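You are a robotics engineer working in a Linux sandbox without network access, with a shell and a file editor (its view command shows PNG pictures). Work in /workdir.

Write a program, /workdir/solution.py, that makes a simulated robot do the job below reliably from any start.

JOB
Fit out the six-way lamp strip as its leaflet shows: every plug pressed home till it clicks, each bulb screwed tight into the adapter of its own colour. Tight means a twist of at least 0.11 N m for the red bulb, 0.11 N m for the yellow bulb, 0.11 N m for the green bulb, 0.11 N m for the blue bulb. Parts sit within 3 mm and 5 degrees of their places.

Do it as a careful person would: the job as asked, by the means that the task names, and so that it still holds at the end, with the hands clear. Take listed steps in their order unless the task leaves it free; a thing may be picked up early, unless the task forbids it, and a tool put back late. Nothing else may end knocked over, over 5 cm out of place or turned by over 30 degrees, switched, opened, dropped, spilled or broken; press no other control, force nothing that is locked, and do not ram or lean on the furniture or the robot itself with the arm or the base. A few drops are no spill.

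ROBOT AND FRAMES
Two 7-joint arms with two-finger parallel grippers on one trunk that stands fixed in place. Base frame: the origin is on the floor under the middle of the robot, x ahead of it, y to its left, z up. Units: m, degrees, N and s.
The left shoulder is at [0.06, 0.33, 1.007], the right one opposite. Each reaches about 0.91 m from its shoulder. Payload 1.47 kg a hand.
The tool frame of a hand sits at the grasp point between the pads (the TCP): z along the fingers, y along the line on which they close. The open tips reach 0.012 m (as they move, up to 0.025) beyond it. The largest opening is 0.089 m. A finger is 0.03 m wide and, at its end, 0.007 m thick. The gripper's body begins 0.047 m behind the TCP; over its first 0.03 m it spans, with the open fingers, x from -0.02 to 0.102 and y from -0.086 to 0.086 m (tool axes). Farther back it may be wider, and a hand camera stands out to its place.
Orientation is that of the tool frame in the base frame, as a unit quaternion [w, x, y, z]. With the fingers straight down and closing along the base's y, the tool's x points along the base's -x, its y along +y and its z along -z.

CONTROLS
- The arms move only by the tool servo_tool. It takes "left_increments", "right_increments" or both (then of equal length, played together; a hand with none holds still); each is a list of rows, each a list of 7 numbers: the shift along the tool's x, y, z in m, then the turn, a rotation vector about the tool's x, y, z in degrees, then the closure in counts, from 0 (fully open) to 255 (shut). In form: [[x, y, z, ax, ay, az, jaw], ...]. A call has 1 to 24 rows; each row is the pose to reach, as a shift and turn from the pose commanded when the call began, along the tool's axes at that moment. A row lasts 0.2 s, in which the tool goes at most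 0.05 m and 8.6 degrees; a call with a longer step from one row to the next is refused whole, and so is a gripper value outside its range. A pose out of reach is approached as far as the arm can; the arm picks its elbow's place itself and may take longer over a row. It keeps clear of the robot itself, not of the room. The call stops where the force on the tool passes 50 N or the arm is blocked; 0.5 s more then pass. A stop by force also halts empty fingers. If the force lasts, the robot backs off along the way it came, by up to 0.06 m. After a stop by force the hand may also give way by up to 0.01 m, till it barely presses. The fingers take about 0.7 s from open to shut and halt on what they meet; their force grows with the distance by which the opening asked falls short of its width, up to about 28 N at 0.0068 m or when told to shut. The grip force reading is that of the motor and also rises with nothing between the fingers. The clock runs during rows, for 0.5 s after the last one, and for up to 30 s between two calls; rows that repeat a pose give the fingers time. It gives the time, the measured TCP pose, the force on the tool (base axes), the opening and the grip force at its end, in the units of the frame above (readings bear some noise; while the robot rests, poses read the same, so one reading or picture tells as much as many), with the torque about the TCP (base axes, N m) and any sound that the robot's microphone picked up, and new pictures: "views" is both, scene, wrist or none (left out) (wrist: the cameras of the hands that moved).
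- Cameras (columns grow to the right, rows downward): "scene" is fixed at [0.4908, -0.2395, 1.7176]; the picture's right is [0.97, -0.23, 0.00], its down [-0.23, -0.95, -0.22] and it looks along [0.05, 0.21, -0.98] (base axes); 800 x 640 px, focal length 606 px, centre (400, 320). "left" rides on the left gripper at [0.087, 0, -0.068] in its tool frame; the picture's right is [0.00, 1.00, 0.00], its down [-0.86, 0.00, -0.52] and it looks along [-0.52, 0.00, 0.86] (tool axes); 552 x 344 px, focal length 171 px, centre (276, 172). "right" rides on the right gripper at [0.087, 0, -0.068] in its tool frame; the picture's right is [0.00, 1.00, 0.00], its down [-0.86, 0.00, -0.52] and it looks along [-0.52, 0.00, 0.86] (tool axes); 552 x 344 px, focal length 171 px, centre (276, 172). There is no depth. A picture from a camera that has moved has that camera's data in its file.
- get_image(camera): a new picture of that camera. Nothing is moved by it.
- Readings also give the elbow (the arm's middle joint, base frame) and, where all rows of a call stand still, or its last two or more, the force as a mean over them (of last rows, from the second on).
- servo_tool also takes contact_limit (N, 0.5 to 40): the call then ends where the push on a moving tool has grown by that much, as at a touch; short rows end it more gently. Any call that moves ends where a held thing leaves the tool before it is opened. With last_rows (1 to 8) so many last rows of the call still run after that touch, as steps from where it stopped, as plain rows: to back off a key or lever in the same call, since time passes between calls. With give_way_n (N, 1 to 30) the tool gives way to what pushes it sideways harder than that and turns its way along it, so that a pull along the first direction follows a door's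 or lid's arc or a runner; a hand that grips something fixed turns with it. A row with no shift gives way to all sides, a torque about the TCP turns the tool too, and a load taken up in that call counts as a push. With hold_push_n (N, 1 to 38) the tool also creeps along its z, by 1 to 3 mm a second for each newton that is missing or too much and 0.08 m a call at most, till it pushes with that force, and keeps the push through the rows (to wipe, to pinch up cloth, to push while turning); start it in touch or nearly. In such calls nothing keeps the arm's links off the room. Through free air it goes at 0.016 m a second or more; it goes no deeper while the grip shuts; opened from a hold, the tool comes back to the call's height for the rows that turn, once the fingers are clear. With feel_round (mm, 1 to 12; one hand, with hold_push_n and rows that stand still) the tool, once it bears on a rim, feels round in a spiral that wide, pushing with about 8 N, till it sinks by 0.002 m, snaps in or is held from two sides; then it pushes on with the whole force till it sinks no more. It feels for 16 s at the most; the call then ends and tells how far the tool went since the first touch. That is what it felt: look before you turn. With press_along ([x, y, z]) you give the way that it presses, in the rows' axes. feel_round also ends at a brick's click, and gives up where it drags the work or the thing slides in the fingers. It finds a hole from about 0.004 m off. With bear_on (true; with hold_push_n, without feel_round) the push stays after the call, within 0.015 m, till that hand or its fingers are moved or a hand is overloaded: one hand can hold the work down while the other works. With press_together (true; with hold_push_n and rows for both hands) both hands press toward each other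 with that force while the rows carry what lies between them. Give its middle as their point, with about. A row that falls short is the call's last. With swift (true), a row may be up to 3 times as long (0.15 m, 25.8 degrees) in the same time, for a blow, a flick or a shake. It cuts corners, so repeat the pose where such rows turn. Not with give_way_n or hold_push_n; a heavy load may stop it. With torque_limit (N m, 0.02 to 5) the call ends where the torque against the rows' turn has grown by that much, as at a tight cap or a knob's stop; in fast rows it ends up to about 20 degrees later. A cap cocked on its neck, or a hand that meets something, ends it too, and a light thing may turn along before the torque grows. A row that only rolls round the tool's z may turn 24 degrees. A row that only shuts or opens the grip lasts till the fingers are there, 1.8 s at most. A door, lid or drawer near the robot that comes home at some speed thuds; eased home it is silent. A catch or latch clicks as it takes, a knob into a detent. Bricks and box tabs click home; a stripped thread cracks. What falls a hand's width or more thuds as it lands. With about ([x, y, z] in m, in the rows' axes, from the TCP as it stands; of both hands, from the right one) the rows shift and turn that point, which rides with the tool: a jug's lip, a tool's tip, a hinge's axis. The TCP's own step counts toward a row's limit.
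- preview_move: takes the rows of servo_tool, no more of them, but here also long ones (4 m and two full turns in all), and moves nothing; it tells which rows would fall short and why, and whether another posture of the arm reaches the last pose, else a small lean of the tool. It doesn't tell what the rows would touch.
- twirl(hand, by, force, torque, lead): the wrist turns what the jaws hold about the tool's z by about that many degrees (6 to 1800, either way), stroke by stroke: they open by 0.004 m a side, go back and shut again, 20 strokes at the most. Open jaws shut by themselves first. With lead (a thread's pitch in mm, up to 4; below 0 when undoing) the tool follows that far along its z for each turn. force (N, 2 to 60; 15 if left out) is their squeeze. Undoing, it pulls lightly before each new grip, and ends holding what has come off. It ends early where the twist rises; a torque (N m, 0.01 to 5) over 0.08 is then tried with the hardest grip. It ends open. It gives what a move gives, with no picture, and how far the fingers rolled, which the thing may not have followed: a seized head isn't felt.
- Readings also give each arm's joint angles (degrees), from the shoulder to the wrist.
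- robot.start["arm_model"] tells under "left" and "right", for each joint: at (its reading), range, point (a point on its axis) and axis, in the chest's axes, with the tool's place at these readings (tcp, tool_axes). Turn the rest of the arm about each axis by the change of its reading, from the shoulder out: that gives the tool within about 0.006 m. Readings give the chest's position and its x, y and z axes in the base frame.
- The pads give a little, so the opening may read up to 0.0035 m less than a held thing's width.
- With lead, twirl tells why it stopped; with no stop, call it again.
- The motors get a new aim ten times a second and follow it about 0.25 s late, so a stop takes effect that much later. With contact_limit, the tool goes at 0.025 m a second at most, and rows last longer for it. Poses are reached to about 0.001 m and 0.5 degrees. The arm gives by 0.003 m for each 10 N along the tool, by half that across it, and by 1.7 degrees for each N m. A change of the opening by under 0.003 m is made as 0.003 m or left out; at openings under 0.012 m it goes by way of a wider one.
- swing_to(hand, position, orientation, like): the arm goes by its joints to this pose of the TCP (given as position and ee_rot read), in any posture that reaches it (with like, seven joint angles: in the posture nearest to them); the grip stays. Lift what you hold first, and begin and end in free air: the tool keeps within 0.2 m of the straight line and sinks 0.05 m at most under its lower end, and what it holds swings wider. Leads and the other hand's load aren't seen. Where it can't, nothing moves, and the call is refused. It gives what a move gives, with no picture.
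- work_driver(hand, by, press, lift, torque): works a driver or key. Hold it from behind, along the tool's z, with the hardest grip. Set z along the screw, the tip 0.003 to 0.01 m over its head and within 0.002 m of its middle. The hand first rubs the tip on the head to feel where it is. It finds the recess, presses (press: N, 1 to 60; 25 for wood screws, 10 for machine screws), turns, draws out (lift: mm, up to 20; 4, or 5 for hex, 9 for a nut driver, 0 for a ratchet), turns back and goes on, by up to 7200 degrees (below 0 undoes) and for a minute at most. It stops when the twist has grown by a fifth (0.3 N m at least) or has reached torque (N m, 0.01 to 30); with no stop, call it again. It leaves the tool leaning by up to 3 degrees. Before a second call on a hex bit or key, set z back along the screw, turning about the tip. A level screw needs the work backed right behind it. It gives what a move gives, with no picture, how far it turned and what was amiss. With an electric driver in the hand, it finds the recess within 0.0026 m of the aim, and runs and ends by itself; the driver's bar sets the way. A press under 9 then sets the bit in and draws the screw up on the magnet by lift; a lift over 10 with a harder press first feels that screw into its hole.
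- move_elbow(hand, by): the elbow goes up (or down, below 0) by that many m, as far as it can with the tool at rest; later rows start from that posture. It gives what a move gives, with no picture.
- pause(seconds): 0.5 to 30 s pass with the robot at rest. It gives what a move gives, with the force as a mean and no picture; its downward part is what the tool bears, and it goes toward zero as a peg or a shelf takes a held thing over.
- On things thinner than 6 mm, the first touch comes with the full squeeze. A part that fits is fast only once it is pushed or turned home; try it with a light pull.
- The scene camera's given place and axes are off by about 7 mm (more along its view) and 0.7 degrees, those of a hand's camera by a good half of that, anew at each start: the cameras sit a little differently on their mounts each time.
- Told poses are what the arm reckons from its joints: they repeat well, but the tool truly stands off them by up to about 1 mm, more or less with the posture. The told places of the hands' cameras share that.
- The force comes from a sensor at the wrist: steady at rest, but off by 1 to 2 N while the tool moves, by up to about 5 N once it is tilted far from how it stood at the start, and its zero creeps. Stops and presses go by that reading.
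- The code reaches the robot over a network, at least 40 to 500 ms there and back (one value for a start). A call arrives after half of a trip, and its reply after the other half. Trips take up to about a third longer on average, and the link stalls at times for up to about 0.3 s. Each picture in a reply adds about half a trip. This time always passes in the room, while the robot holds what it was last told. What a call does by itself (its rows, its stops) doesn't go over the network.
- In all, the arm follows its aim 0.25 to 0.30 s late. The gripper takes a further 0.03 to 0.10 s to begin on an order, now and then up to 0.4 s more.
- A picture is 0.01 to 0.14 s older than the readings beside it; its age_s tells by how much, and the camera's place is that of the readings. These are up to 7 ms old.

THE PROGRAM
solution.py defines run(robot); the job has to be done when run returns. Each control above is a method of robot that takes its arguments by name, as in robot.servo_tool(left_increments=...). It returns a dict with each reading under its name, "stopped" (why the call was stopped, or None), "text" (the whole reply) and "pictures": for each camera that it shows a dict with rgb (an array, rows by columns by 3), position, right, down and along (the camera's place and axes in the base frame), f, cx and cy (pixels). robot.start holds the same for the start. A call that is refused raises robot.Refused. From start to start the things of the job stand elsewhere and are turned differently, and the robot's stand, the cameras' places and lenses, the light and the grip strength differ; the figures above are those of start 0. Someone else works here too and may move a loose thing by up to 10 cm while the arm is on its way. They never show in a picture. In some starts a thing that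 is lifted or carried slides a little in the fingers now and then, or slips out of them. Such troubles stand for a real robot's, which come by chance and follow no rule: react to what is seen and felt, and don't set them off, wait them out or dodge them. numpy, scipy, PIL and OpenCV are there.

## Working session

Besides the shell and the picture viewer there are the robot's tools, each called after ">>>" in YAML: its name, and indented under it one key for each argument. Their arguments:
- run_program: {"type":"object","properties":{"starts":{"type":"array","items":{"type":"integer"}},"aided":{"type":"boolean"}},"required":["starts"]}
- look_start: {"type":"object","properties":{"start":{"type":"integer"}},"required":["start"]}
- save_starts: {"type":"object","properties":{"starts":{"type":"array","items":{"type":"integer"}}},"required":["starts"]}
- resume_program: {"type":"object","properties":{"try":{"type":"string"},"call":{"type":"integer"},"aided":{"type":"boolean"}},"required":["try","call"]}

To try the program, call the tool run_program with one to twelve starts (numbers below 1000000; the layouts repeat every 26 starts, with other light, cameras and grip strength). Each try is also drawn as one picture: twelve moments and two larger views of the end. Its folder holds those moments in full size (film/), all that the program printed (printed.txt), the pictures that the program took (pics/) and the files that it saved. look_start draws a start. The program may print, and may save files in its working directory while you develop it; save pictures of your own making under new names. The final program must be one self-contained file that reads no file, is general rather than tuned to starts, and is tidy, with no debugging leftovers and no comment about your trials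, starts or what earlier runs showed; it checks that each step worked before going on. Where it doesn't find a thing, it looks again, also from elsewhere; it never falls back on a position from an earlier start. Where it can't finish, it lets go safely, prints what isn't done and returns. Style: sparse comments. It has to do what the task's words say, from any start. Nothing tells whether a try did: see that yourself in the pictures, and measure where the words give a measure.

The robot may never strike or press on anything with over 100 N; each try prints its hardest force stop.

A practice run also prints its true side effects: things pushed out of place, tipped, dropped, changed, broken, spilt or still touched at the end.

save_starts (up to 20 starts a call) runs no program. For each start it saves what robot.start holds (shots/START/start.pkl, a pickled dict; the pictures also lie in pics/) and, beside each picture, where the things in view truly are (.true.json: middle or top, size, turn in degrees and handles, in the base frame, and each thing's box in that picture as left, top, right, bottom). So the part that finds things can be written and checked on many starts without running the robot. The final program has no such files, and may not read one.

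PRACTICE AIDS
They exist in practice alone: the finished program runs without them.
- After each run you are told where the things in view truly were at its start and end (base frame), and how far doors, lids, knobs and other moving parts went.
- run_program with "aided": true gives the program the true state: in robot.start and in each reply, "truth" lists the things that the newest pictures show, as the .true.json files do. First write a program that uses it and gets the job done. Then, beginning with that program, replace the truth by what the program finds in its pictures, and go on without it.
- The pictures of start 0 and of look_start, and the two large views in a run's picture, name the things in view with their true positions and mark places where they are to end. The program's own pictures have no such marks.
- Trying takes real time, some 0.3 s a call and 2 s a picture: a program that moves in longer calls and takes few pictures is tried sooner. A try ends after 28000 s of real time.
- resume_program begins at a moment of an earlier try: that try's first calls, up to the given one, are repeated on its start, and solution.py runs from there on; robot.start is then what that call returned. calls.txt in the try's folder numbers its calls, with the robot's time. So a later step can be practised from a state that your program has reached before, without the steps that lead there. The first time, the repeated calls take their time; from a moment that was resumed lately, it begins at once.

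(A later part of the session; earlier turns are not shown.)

```bash
cd /workdir && wc -l src/*.py && cat src/a_geom.py src/b_solids.py
```

```text
  110 src/a_geom.py
  260 src/b_solids.py
  238 src/c_vision.py
  229 src/d_parts.py
  129 src/e_arm.py
  106 src/f_hand.py
  149 src/g_plan.py
  237 src/h_cell.py
  273 src/i_handling.py
  154 src/j_job.py
 1885 total
"""Fit out the six-way lamp strip: night lights, adapters, then the bulbs, in the leaflet's order."""
from contextlib import suppress
from functools import lru_cache
from itertools import product

import cv2
import numpy as np
from scipy.ndimage import map_coordinates
from scipy.spatial.transform import Rotation

MM = 1e-3
EX, EY, EZ = np.eye(3)

# The kit's measures. Rack and strip frames: origin mid top face, x along, y toward the leaflet.
RACK_HALF, RACK_HEIGHT = np.array([204, 67.5]) * MM, 25 * MM
HOLES = np.array([[x, y, 0] for y in (-40, 40) for x in (-86, 86)]) * MM
SLOTS = np.array([[x, y, 0] for y in (-40, 40) for x in (-172, 0, 172)]) * MM
HOLE_RADIUS, SLOT_HALF = 13.55 * MM, np.array([12, 2.6]) * MM
STRIP_HALF, STRIP_HEIGHT = np.array([196, 27]) * MM, 50 * MM
SOCKETS = np.array([[64 * (i - 2.5), 0, 0] for i in range(6)]) * MM
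SOCKET_RADIUS, SOCKET_DEPTH, SOCKET_TURN = 19.2 * MM, 17 * MM, 45.0
PIN_SPREAD, PIN_LENGTH, PIN_HOLE_RADIUS = 9.5 * MM, 19 * MM, 2.45 * MM
HOLE_DEPTH, THREAD_DEPTH, THREAD_LEAD, THREAD_TURN = 23 * MM, 13.7 * MM, 3.6 * MM, 720
FULL_GAP = 88.8 * MM


def unit(v):
    v = np.asarray(v, float)
    return v / np.maximum(np.linalg.norm(v, axis=-1, keepdims=True), 1e-12)


def dot(a, b):
    return (a * b).sum(-1)


def grid(*ticks):
    return np.stack(np.meshgrid(*ticks), -1).reshape(-1, len(ticks))


def turn(axis, degrees):
    return Rotation.from_rotvec(np.radians(degrees) * unit(axis)).as_matrix()


def spin(vector):
    return Rotation.from_rotvec(vector).as_matrix()


def heading(degrees):
    a = np.radians(degrees)
    return np.stack([np.cos(a), np.sin(a), 0 * a], -1)


def bearing(v):
    return np.degrees(np.arctan2(v[1], v[0]))


def wrap(degrees, period=360):
    return (degrees + period / 2) % period - period / 2


def angle_between(a, b):
    return np.degrees(np.arccos(np.clip(dot(unit(a), unit(b)), -1, 1)))


class Pose:
    def __init__(self, p, R=np.eye(3)):
        self.p, self.R = np.array(p, float), np.array(R, float)

    def __matmul__(self, other):
        return Pose(self.at(other.p), self.R @ other.R)

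    def at(self, points):
        return np.asarray(points) @ self.R.T + self.p

    def local(self, points):
        return (np.asarray(points) - self.p) @ self.R

    def inverse(self):
        return Pose(-self.p @ self.R, self.R.T)

    def shifted(self, by):
        return Pose(self.p + by, self.R)

    def nudged(self, x):
        return self @ Pose(x[:3], spin(x[3:6]))

    def as_nudge(self):
        return np.r_[self.p, Rotation.from_matrix(self.R).as_rotvec()]

    @property
    def z(self):
        return self.R[:, 2]


def level(x, y, z, yaw):
    return Pose([x, y, z], turn(EZ, yaw))


def about(centre, axis, degrees):
    R = turn(axis, degrees)
    return Pose(centre - R @ centre, R)


def along(p, axis, side=EX):
    """The pose at p whose z is the axis and whose x is nearest to side."""
    z = unit(axis)
    if abs(unit(side) @ z) > 0.99:
        side = np.cross(z, EY if abs(z[1]) < 0.7 else EX)
    x = unit(side - (side @ z) * z)
    return Pose(p, np.c_[x, np.cross(z, x), z])
# ---------------------------------------------------------------- solids

class Box:
    def __init__(self, frame, low, high):
        low, high = np.minimum(low, high), np.maximum(low, high)
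        self.pose, self.half = frame @ Pose((low + high) / 2), (high - low) / 2
        self.centre, self.size = self.pose.p, np.linalg.norm(self.half)
        self.extent = np.abs(self.pose.R) @ self.half

    def distance(self, points):
        d = np.abs(self.pose.local(points)) - self.half
        return np.linalg.norm(np.maximum(d, 0), axis=-1) + np.minimum(d.max(-1), 0)

    def skin(self, step):
        points = grid(*(np.linspace(-1, 1, int(np.ceil(2 * h / step)) + 1) for h in self.half))
        return self.pose.at(points[np.abs(points).max(1) == 1] * self.half)


def arc(h, half_height, radius, first, last, steps, paint):
    return [(h + half_height * np.sin(a), radius * np.cos(a), paint)
            for a in np.radians(np.linspace(first, last, steps))]


class Shape:
    """A turned body. Its profile lists (height, radius, paint of the face that follows), in mm."""

    def __init__(self, profile, waist, holds, radius, pins):
        self.corners = np.array([c[:2] for c in profile]) * MM
        self.paints = [c[2] for c in profile[:-1]]
        self.holds, self.radius, self.pins = np.array(holds) * MM, radius * MM, pins
        self.grip, self.waist = self.holds[0], np.array(waist) * MM
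        self.top = self.corners[:, 0].max()
        self.foot = -PIN_LENGTH if pins else 0.0
        rings = []
        for i, (a, b) in enumerate(zip(self.corners, self.corners[1:])):
            dh, dr = unit(b - a)
            for t in np.linspace(0, 1, 1 + int(np.ceil(np.linalg.norm(b - a) / (3 * MM)))):
                rings.append([*(a + t * (b - a)), -dr, dh, i])
        h, r, nh, nr, face = np.array(rings).T
        self.face = face.astype(int)
        self.ring_paint = np.array(self.paints)[self.face]
        self.out = heading(np.arange(48) * 7.5)
        self.points = r[:, None, None] * self.out + h[:, None, None] * EZ
        self.normals = nr[:, None, None] * self.out + nh[:, None, None] * EZ
        self.ends = np.vstack([*self.points, *[PIN_SPREAD * self.out - PIN_LENGTH * EZ] * pins])
        self.table = self._distance_table()

    def _distance_table(self):
        h, r = np.mgrid[-60:140:0.5, 0:80:0.5] * MM
        spot = np.stack([h, r], -1)
        pieces = list(zip(self.corners, self.corners[1:]))
        table, crossings = np.full(h.shape, np.inf), np.zeros(h.shape, int)
        for a, b in pieces:
            t = np.clip((spot - a) @ (b - a) / ((b - a) @ (b - a)), 0, 1)
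            table = np.minimum(table, np.linalg.norm(spot - a - t[..., None] * (b - a), axis=-1))
            if a[0] != b[0]:
                wall = a[1] + (h - a[0]) * (b[1] - a[1]) / (b[0] - a[0])
                crossings += ((a[0] > h) != (b[0] > h)) & (wall > r)
        return np.where(crossings % 2, -table, table)

    def distance(self, points):
        h, r = points[..., 2] / MM, np.hypot(points[..., 0], points[..., 1]) / MM
        i, j = np.clip(h, -60, 139), np.minimum(r, 79)
        return self.table[np.rint(2 * i + 120).astype(int), np.rint(2 * j).astype(int)] + np.hypot(h - i, r - j) * MM

    def outline(self, eye):
        """Edges seen from eye (own frame): points, normals of their planes of sight, paints within."""
        P, N, paint = self.points, self.normals, np.repeat(self.ring_paint[:, None], 48, 1)
        facing = dot(N, unit(eye - P))
        found = []
        for shift in ((0, -1), (-1, 0)):
            P2, N2, facing2, paint2 = (np.roll(a, shift, (0, 1)) for a in (P, N, facing, paint))
            rim = (facing * facing2 < 0) & (np.hypot(P[..., 0], P[..., 1]) > 3 * MM)
            if shift[0]:
                joint = (np.diff(self.face, append=self.face[-1]) > 0)[:, None]
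                rim &= joint
                seam = joint & (paint != paint2) & (facing > 0.1) & (facing2 > 0.1)
                seam &= (paint == "colour") | (paint2 == "colour")
                tangent = np.broadcast_to(np.cross(EZ, self.out), P.shape)[seam]
                away = np.where(paint[seam] == "colour", 1, -1)[:, None]
                found.append((P[seam], away * unit(np.cross(eye - P[seam], tangent)),
                              np.full(seam.sum(), "colour")))
            t = (facing[rim] / (facing[rim] - facing2[rim]))[:, None]
            found.append((P[rim] + t * (P2[rim] - P[rim]), unit(N[rim] + t * (N2[rim] - N[rim])),
                          np.where(facing[rim] > 0, paint[rim], paint2[rim])))
        points, normals, paints = (np.concatenate(a) for a in zip(*found))
        keep = np.unique(np.rint(points / (2.5 * MM)), axis=0, return_index=True)[1]
        return points[keep], normals[keep], paints[keep]


SHAPES = {
    "night light": Shape([(0, 0, "pale"), (0, 18, "pale"), (19, 18, "pale"), (19, 23.1, "pale")]
                         + [(h, r, "colour") for h, r in ((39, 23.1), (43, 22.5), (46.2, 21), (48.9, 18.5),
                                                          (51.1, 15.2), (52.7, 11), (53.7, 6.1), (54, 0))],
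                         waist=(20, 40), holds=(30, 35), radius=23.5, pins=True),
    "adapter": Shape([(0, 0, "dark"), (0, 18, "dark"), (20, 18, "colour"), (20, 20.5, "colour"),
                      (62, 20.5, "colour"), (62, 14.5, "bore"), (40, 14.5, "bore"), (40, 0, "bore")],
                     waist=(20, 62), holds=(42, 50), radius=20.5, pins=True),
    "bulb": Shape([(0, 0, "bore"), (0, 6, "bore"), (4.8, 12.3, "pale"), (23, 12.8, "colour"), (36.5, 15.2, "colour")]
                  + arc(53.5, 22.2, 22.2, -42, 90, 13, "colour"), waist=(52, 55), holds=(53.5,), radius=22.5, pins=False),
}


class Part:
    """A part of the kit. Its pose has z from foot to top and, for a plug, x from pin to pin."""

    def __init__(self, kind, colour, pose=None):
        self.kind, self.colour, self.shape, self.pose = kind, colour, SHAPES[kind], pose
        self.name = kind if kind == "night light" else f"{colour} {kind}"
        self.size, self.extent = 0.06, np.full(3, 0.052)
        self.score, self.tries, self.rests = 0.0, 0, 0
        self.inspected = self.pins_known = False

    def moved(self, pose):
        return Part(self.kind, self.colour, pose)

    @property
    def centre(self):
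        return self.pose.at(self.shape.grip * EZ)

    @property
    def tip(self):
        return self.pose.at(self.shape.foot * EZ)

    @property
    def upright(self):
        return self.pose.z[2] > 0.9

    @property
    def endwise(self):
        """For a part posed in the tool frame: whether the jaws close on its ends."""
        return abs(self.pose.z[1]) > 0.7

    @property
    def span(self):
        """For a part posed in the tool frame: where along y the two pads meet it."""
        if not self.endwise:
            return self.centre[1] + np.array([-1, 1]) * self.shape.radius
        y = self.pose.at(self.shape.ends)[:, 1]
        return np.array([y.min(), y.max()])

    @property
    def width(self):
        return float(np.round(np.ptp(self.span), 4))

    def mouth(self, turned=0):
        """Where a bulb stands in this adapter once its thread has been turned that far."""
        return self.pose @ Pose((self.shape.top - THREAD_DEPTH - THREAD_LEAD * turned / 360) * EZ)

    def distance(self, points):
        return self.shape.distance(self.pose.local(points))

    def pin_boxes(self):
        return [Box(self.pose, np.array([-0.0105, -0.0105, -PIN_LENGTH]), np.array([0.0105, 0.0105, 0]))] * self.shape.pins


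def tip_reach(gap):
    return 0.012 - 0.042 + np.sqrt(0.055 ** 2 - (0.0355 - (0.0888 - gap) / 2) ** 2)


def gripper_boxes(tool, gap, with_camera=True):
    g, tip = gap / 2 / MM, tip_reach(gap) / MM
    spans = [((-26, -54, -90), (26, 54, -45)), ((-36, -52, -155), (36, 52, -90)),
             ((-59, -26, -121), (-33, 26, -81)), ((-38, -57, -186), (38, 38, -155))]
    spans += [((36, -6, -130), (72, 6, -92)), ((70, -15, -100), (105, 15, -48))] * with_camera
    fingers = [((-15.5, g, tip - 45), (15.5, g + 8, tip)), ((-9, g + 8, tip - 45), (9, g + 15.5, tip - 12)),
               ((-11, g, tip - 58), (11, g + 21, tip - 38)), ((-11, g - 8, tip - 68), (11, g + 35, tip - 52)),
               ((-7, 40, -80), (7, 60 + 0.6 * g, tip - 64))]
    spans += [(np.multiply(a, [1, s, 1]), np.multiply(b, [1, s, 1])) for s in (-1, 1) for a, b in fingers]
    return [Box(tool, np.multiply(a, MM), np.multiply(b, MM)) for a, b in spans]


def clearance(points, padding, solids, most):
    """For each row of padded points, the distance to the nearest solid, up to most."""
    flat = points.reshape(-1, 3)
    x, y, z = np.ascontiguousarray(flat.T)
    reach = most + np.max(padding)
    distance, low, high = np.full(len(flat), reach), flat.min(0), flat.max(0)
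    for solid in solids:
        a, b = solid.centre - solid.extent - reach, solid.centre + solid.extent + reach
        if (a < high).all() and (b > low).all():
            near = np.flatnonzero((z < b[2]) & (x > a[0]) & (x < b[0]) & (y > a[1]) & (y < b[1]))
            distance[near] = np.minimum(distance[near], solid.distance(flat[near]))
    return np.minimum((distance.reshape(points.shape[:-1]) - padding).min(-1), most)


def shortfall(room, wanted):
    return np.maximum(1 - room / wanted, 0) ** 2


class Body:
    """Points on a gripper, and on what it holds, in the tool frame."""

    def __init__(self, gap, load=None, fine=False):
        boxes = gripper_boxes(Pose(np.zeros(3)), gap)
        tips = [box.centre[2] > -0.025 for box in boxes]
        skins = [box.skin(0.007 if tip and fine else 0.02) for box, tip in zip(boxes, tips)]
        pads = [0 if tip else 3 * MM for tip in tips]
        if load:
            skins += [load.pose.at(load.shape.points[::2, ::6].reshape(-1, 3)), *(p.skin(0.02) for p in load.pin_boxes())]
        self.points = np.concatenate(skins)
        self.padding = np.concatenate([np.full(len(s), pad) for s, pad in zip(skins, pads + [0, 0])])

    def room(self, p, R, solids, most):
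        return clearance(self.points @ np.transpose(R, (0, 2, 1)) + np.asarray(p)[:, None], self.padding, solids, most)


@lru_cache
def gripper(gap, fine=True):
    return Body(gap, fine=fine)


class Bench:
    """The fixed things, placed by the rack and the strip."""

    def __init__(self, rack, strip):
        self.rack, self.strip = rack, strip

    @property
    def table(self):
        return self.rack.p[2] - RACK_HEIGHT

    def fixtures(self):
        rack, strip = RACK_HALF, STRIP_HALF
        return [Box(self.rack, np.r_[-rack, -RACK_HEIGHT], np.r_[rack, 0]),
                Box(self.strip, np.r_[-strip, -STRIP_HEIGHT], np.r_[strip, 0])]

    def surroundings(self):
        """Table, the strip's board, the leaflets, the wall and the next kit, each with room to spare."""
        table = self.rack @ Pose(-RACK_HEIGHT * EZ)
        spans = [((-700, -500, -300), (900, 600, 0)), ((-226, 134, 0), (226, 226, 6.5)), ((-900, 410, 0), (900, 700, 900)),
                 ((297, -18, 0), (363, 192, 26)), ((317, 2, 0), (343, 87, 139)), ((300, 115, 0), (360, 175, 94)),
                 ((398, -75, 0), (900, 230, 60))]
        leaning = table @ Pose([0, 0.222, 0], turn(EX, -24))
        return ([Box(table, np.multiply(a, MM), np.multiply(b, MM)) for a, b in spans]
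                + [Box(leaning, np.array([-0.25, 0, 0]), np.array([0.9, 0.15, 0.3]))])

    def burial(self, points):
        """How deep the deepest of the points lies within the table, the rack or the strip."""
        depth = self.table - points[:, 2]
        for box, frame, wells, radius in zip(self.fixtures(), (self.rack, self.strip), (HOLES, SOCKETS),
                                             (HOLE_RADIUS, SOCKET_RADIUS)):
            beside = np.linalg.norm(frame.local(points)[:, None, :2] - wells[:, :2], axis=2).min(1) - radius
            depth = np.maximum(depth, np.minimum(-box.distance(points), beside))
        return depth.max()

    def edges(self):
        """Rims of holes and sockets: points, tangents, the way from dark to bright, and on which fixture."""
        rims = []
        pins = [s + k * PIN_SPREAD * heading(SOCKET_TURN) - SOCKET_DEPTH * EZ for s in SOCKETS for k in (-1, 1)]
        for frame, which, centres, radius, count in ((self.rack, 0, HOLES, HOLE_RADIUS, 20),
                                                     (self.strip, 1, SOCKETS, SOCKET_RADIUS, 24),
                                                     (self.strip, 1, pins, PIN_HOLE_RADIUS, 6)):
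            out = heading(np.arange(count) * 360 / count)
            rims += [(frame.at(c + radius * out), out @ frame.R.T, np.full(count, which)) for c in centres]
        out = np.array([EX, -EX] + 3 * [EY] + 3 * [-EY])
        spots = out * np.r_[SLOT_HALF, 0] + np.outer([0, 0, -8, 0, 8, -8, 0, 8], EX) * MM
        rims += [(self.rack.at(c + spots), out @ self.rack.R.T, np.zeros(8, int)) for c in SLOTS]
        points, out, which = (np.concatenate(a) for a in zip(*rims))
        return points, np.cross(EZ, out), out, which
```

```bash
cd /workdir && cat src/f_hand.py src/g_plan.py
```

```text
class Setback(Exception):
    """A step did not work; the job looks again and goes on."""


class NoWay(Setback):
    pass


class Hand:
    def __init__(self, robot, name, readings):
        self.robot, self.name, self.readings = robot, name, readings
        self.chain = Chain(robot.start, name)
        self.aim, self.jaw = self.pose, self.counts(self.gap)
        self.lens = self.pose.inverse() @ View(robot.start["pictures"][name], name).told
        self.part = self.load = None
        self.parked = self.pressing = False

    def read(self, what):
        return np.array(self.readings[f"{self.name}_{what}"])

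    @property
    def pose(self):
        return Pose(self.read("position"), Rotation.from_quat(np.roll(self.read("ee_rot"), -1)).as_matrix())

    @property
    def q(self):
        return np.radians(self.read("joint angles"))

    @property
    def gap(self):
        return float(self.read("finger_gap"))

    @staticmethod
    def counts(gap):
        return float(np.clip(255 * (1 - gap / FULL_GAP), 0, 255))

    def call(self, control, goal=None, **arguments):
        """Run a control. True if it ran to its end and, given a goal, came there."""
        try:
            reply = getattr(self.robot, control)(**arguments)
        except self.robot.Refused as refusal:
            raise NoWay(f"a move was refused: {refusal}") from None
        self.readings.update(reply)
        arrived = not reply["stopped"] and (goal is None or np.linalg.norm(self.pose.p - goal.p) < 0.005)
        self.aim = goal if arrived and goal else self.pose
        return arrived

    def follow(self, poses, **options):
        self.ease()
        steps = [self.aim.inverse() @ pose for pose in poses]
        rows = [[*s.p, *Rotation.from_matrix(s.R).as_rotvec(degrees=True), self.jaw] for s in steps]
        return self.call("servo_tool", poses[-1], views="none",
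                         **{f"{self.name}_increments": np.array(rows).tolist()}, **options)

    def move(self, goal, step=0.03, **options):
        self.ease()
        shift, twist = goal.p - self.aim.p, Rotation.from_matrix(goal.R @ self.aim.R.T).as_rotvec()
        count = int(min(24, 1 + max(np.linalg.norm(shift) / step, np.linalg.norm(twist) / 0.13)))
        return self.follow([Pose(self.aim.p + t * shift, spin(t * twist) @ self.aim.R)
                            for t in np.arange(1, count + 1) / count], **options)

    def press(self, force, angles, **options):
        """Push along the load's axis while turning it clockwise about that axis."""
        down = -self.load.pose.z
        rows = [[0, 0, 0, *(down * a), self.jaw] for a in angles]
        self.pressing = self.call("servo_tool", views="none", about=self.load.centre.tolist(), hold_push_n=force,
                                  press_along=down.tolist(), **{f"{self.name}_increments": np.array(rows).tolist()},
                                  **options)
        return self.pressing

    def ease(self):
        """Take back a push, which else lingers in the commanded pose."""
        if self.pressing:
            self.press(1, [0] * (4 + int(np.linalg.norm(self.read("force")) / 4)), give_way_n=1)
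            self.pressing = False

    def twist(self):
        """The torque with which the load resists a clockwise turn about its axis."""
        axis, lever = self.pose.R @ self.load.pose.z, self.pose.R @ self.load.centre
        return axis @ (self.read("wrist_torque") - np.cross(lever, self.read("force")))

    def heard(self, sound):
        return any(line.startswith("heard") and sound in line for line in self.readings["text"].splitlines())

    def rise(self, by):
        self.ease()
        return self.move(self.aim.shifted(by * EZ), 0.02)

    def set_gap(self, gap):
        self.ease()
        if abs(self.counts(gap) - self.jaw) > 1:
            self.jaw = self.counts(gap)
            self.follow([self.aim])

    def swing(self, q):
        p, R, _ = self.chain.tool(q[None])
        self.ease()
        self.parked = False
        if not self.call("swing_to", Pose(p[0], R[0]), hand=self.name, position=p[0].tolist(),
                         orientation=np.roll(Rotation.from_matrix(R[0]).as_quat(), 1).tolist(),
                         like=np.degrees(q).tolist()):
            raise Setback("the arm was held up")

    def look(self, mount):
        picture = self.robot.get_image(camera=self.name)["pictures"][self.name]
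        return View(picture, self.name, mount, self.lens.inverse(), self.gap)
# ---------------------------------------------------------------- planning

# A slant is the angle between the fingers and the part's axis; below zero the camera is on the foot's side.
TOP_SLANTS = (0, 12, -12, 24, -24, 36, -36)
SIDE_SLANTS = (58, 66, 74, 50, 82, -50, -66, -78)
STEM_SLANTS = (-66, -58, -74, -82, -50)
ANY_SLANTS = (90, -90, 78, -78, 102, -102, 66, -66, 114, -114, 54, -54, 126, -126)
# How far the fingertips reach past the part's axis, and the risk of that.
FIRM_DEPTHS = ((0.0105, 0), (0.0065, 0.4), (0.003, 1.6))
ANY_DEPTHS = (*FIRM_DEPTHS, (0, 2.2), (-0.003, 3.2))
APPROACH, LIFT, HOVER, ENOUGH_ROOM = 0.05, 0.04, 0.011, 0.006


def loose_gap(load):
    return min(load.width + 0.007, FULL_GAP)


def room_at(body, tools, solids, advances):
    p, R = np.array([t.p for t in tools]), np.array([t.R for t in tools])
    return np.min([body.room(p + by * R[:, :, 2], R, solids, ENOUGH_ROOM) for by in advances], 0)


def side_holds(part, slants, depths=FIRM_DEPTHS):
    """Ways to hold a part across its axis: the part posed in the tool frame, and a cost."""
    shape = part.shape
    for slant, (k, height), (depth, risk) in product(slants, enumerate(shape.holds), depths):
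        axis = turn(EY, -slant) @ -EZ
        cost = 0.25 * k + risk + 0.008 * abs(abs(slant) - abs(slants[0]))
        yield part.moved(along((tip_reach(2 * shape.radius) - depth) * EZ - height * axis, axis, EY)), cost


def end_holds(part):
    """Ways to hold a part from end to end, for where no finger fits beside it."""
    shape = part.shape
    skews, dip = ((0,), 0) if shape.pins else ((0, -12, 12), 12)
    for sign, skew, offset, (depth, risk) in product((1, -1), skews, (0, -0.007, 0.007), ((0.012, 0.8), (0.007, 1.4))):
        axis = turn(EZ, skew) @ turn(EX, -sign * dip) @ (sign * EY)
        middle = offset * EX + (tip_reach(shape.top - shape.foot) - depth) * EZ
        load = part.moved(along(middle - (shape.top + shape.foot) / 2 * axis, axis))
        yield load.moved(load.pose.shifted(-load.span.mean() * EY)), risk + 0.04 * abs(skew) + 60 * abs(offset)


def grasps(part, load, solids):
    """Clear tool poses that give this hold: (cost, tool, opening, roll about the part's axis)."""
    frame = part.pose if part.upright else along(part.pose.p, part.pose.z, np.cross(EZ, part.pose.z))
    rolls = range(0, 360, 15 if part.upright else 10)
    tools = {roll: frame @ level(0, 0, 0, roll) @ load.pose.inverse() for roll in rolls}
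    tools = {roll: tool for roll, tool in tools.items() if tool.z[2] < -0.6 and abs(tool.R[2, 1]) < 0.66}
    best = {}
    for opening in {min(load.width + 2 * play, FULL_GAP) for play in (0.006, 0.004, 0.0025) if tools}:
        growth = tip_reach(load.width) - tip_reach(opening)
        room = np.minimum(room_at(gripper(opening), tools.values(), solids, (growth, -0.02)), (opening - load.width) / 2)
        for (roll, tool), r in zip(tools.items(), room):
            cost = 4 * shortfall(r, ENOUGH_ROOM) + 1.5 * tool.R[2, 1] ** 2
            if r > 0.0005 and cost < best.get(roll, [np.inf])[0]:
                best[roll] = (cost, tool, opening, roll)
    return sorted(best.values(), key=lambda g: g[0])


class Goal:
    """Places for a part. depth: how far it goes in; keyed: it fits only as given or half a turn on;
    sweep: how far it has to turn there, either way."""

    def __init__(self, sites, holds, depth, keyed=False, sweep=0):
        self.sites, self.holds, self.depth, self.keyed, self.sweep = sites, holds, depth, keyed, sweep
        self.lying = any(site.z[2] < 0.9 for site in sites)

    def seats(self, load, solids):
        """Clear tool poses that put the part there: (cost, tool, the part's pose, its roll)."""
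        body, seats = gripper(loose_gap(load), fine=False), []
        for site in self.sites:
            ways = [(site @ level(0, 0, 0, roll), roll) for roll in range(0, 360, 15)]
            ways = [(pose @ load.pose.inverse(), pose, roll) for pose, roll in ways]
            if self.lying:
                ways = [min(ways, key=lambda w: w[0].z[2])]
            room = room_at(body, [w[0] for w in ways], solids, [0])
            room = np.min([np.roll(room, k) for k in range(-(self.sweep // 15), self.sweep // 15 + 1)], 0)
            seats += [(3 * shortfall(r, ENOUGH_ROOM), *way) for r, way in zip(room, ways) if r > 0.0005]
        return seats

    def station(self, tool, site):
        """The hover pose, then the poses that the arm has to reach."""
        return [tool.shifted((self.depth + HOVER) * EZ), tool] + [about(site.p, site.z, k * self.sweep) @ tool
                                                        for k in (-1, 1) if self.sweep]


def within_reach(hand, options, count):
    """The best few options, judged also by how far out the wrist is."""
    spans = [np.linalg.norm(o[1].at(-0.247 * EZ) - hand.chain.shoulder) for o in options]
    ranked = sorted((o[0] + 12 * max(span - 0.62, 0.36 - span, 0) + 0.3 * o[1].z[:2] @ unit(hand.chain.shoulder - o[1].p)[:2], k)
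                    for k, (o, span) in enumerate(zip(options, spans)) if 0.2 < span < 0.725)
    return [options[k] for _, k in ranked[:count]]


class Plan:
    def __init__(self, cost, hand, part, tool, opening, posture, goal):
        self.cost, self.hand, self.part, self.goal = cost, hand, part, goal
        self.tool, self.opening, self.posture = tool, opening, posture


def plan_move(part, goal, hands, solids, luck):
    """The cheapest way to take a part that also lets the same hand put it at the goal, or None."""
    ways = []
    for load, cost in goal.holds:
        picks = grasps(part, load, solids)
        if picks:
            ways.append((cost + picks[0][0] + luck(), load, picks))
    best = None
    for least, load, picks in sorted(ways, key=lambda w: w[0]):
        if best and best.cost < least + 0.8:
            break
        seats = goal.seats(load, solids)
        for hand in hands:
            near_seats, near_picks = within_reach(hand, seats, 16), within_reach(hand, picks, 24 if part.upright else 3)
            if not (near_seats and near_picks):
                continue
            q_pick, pick_cost = hand.chain.postures([(g[1] @ Pose(-APPROACH * EZ), g[1]) for g in near_picks], hand.q, solids)
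            q_seat, seat_cost = hand.chain.postures([goal.station(*s[1:3]) for s in near_seats], hand.q, solids)
            pick_cost += np.array([[g[0] + luck()] for g in near_picks]) + 0.3 * effort(hand.q, q_pick)
            seat_cost += np.array([[s[0]] for s in near_seats])
            carry = np.array([[np.linalg.norm(g[1].p - s[1].p) + (np.inf if goal.keyed and (g[3] - s[3]) % 180 else 0)
                               for s in near_seats] for g in near_picks])
            total = pick_cost + (seat_cost + carry[:, None, :, None] + effort(q_pick[:, :, None, None], q_seat)).min((2, 3))
            i, k = np.unravel_index(total.argmin(), total.shape)
            whole = total[i, k] + least - picks[0][0] + 0.5 * hand.parked
            if whole < (best.cost if best else np.inf):
                best = Plan(whole, hand, part, *near_picks[i][1:3], q_pick[i, k], goal)
    return best


def plan_turning(part, hands, solids, luck):
    """The best grip from above for turning a part to and fro where it stands, or None."""
    ways = [(cost + 40 / sweep + luck(), sweep, load) for load, cost in side_holds(part, TOP_SLANTS)
            for sweep in (75, 45, 30, 15)]
    best = None
    for least, sweep, load in sorted(ways, key=lambda w: w[0]):
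        if best and best.cost < least + 0.8:
            break
        goal = Goal([part.pose], [], 0, sweep=sweep)
        seats = goal.seats(load, solids)
        for hand in hands:
            if near := within_reach(hand, seats, 16):
                stations = [[s[1] @ Pose(-APPROACH * EZ), *goal.station(*s[1:3])[1:]] for s in near]
                q, cost = hand.chain.postures(stations, hand.q, solids)
                cost += least + np.array([[s[0]] for s in near]) + 0.3 * effort(hand.q, q) + 0.5 * hand.parked
                i, k = np.unravel_index(cost.argmin(), cost.shape)
                if cost[i, k] < (best.cost if best else np.inf):
                    best = Plan(cost[i, k], hand, part, near[i][1], loose_gap(load), q[i, k], goal)
    return best
```

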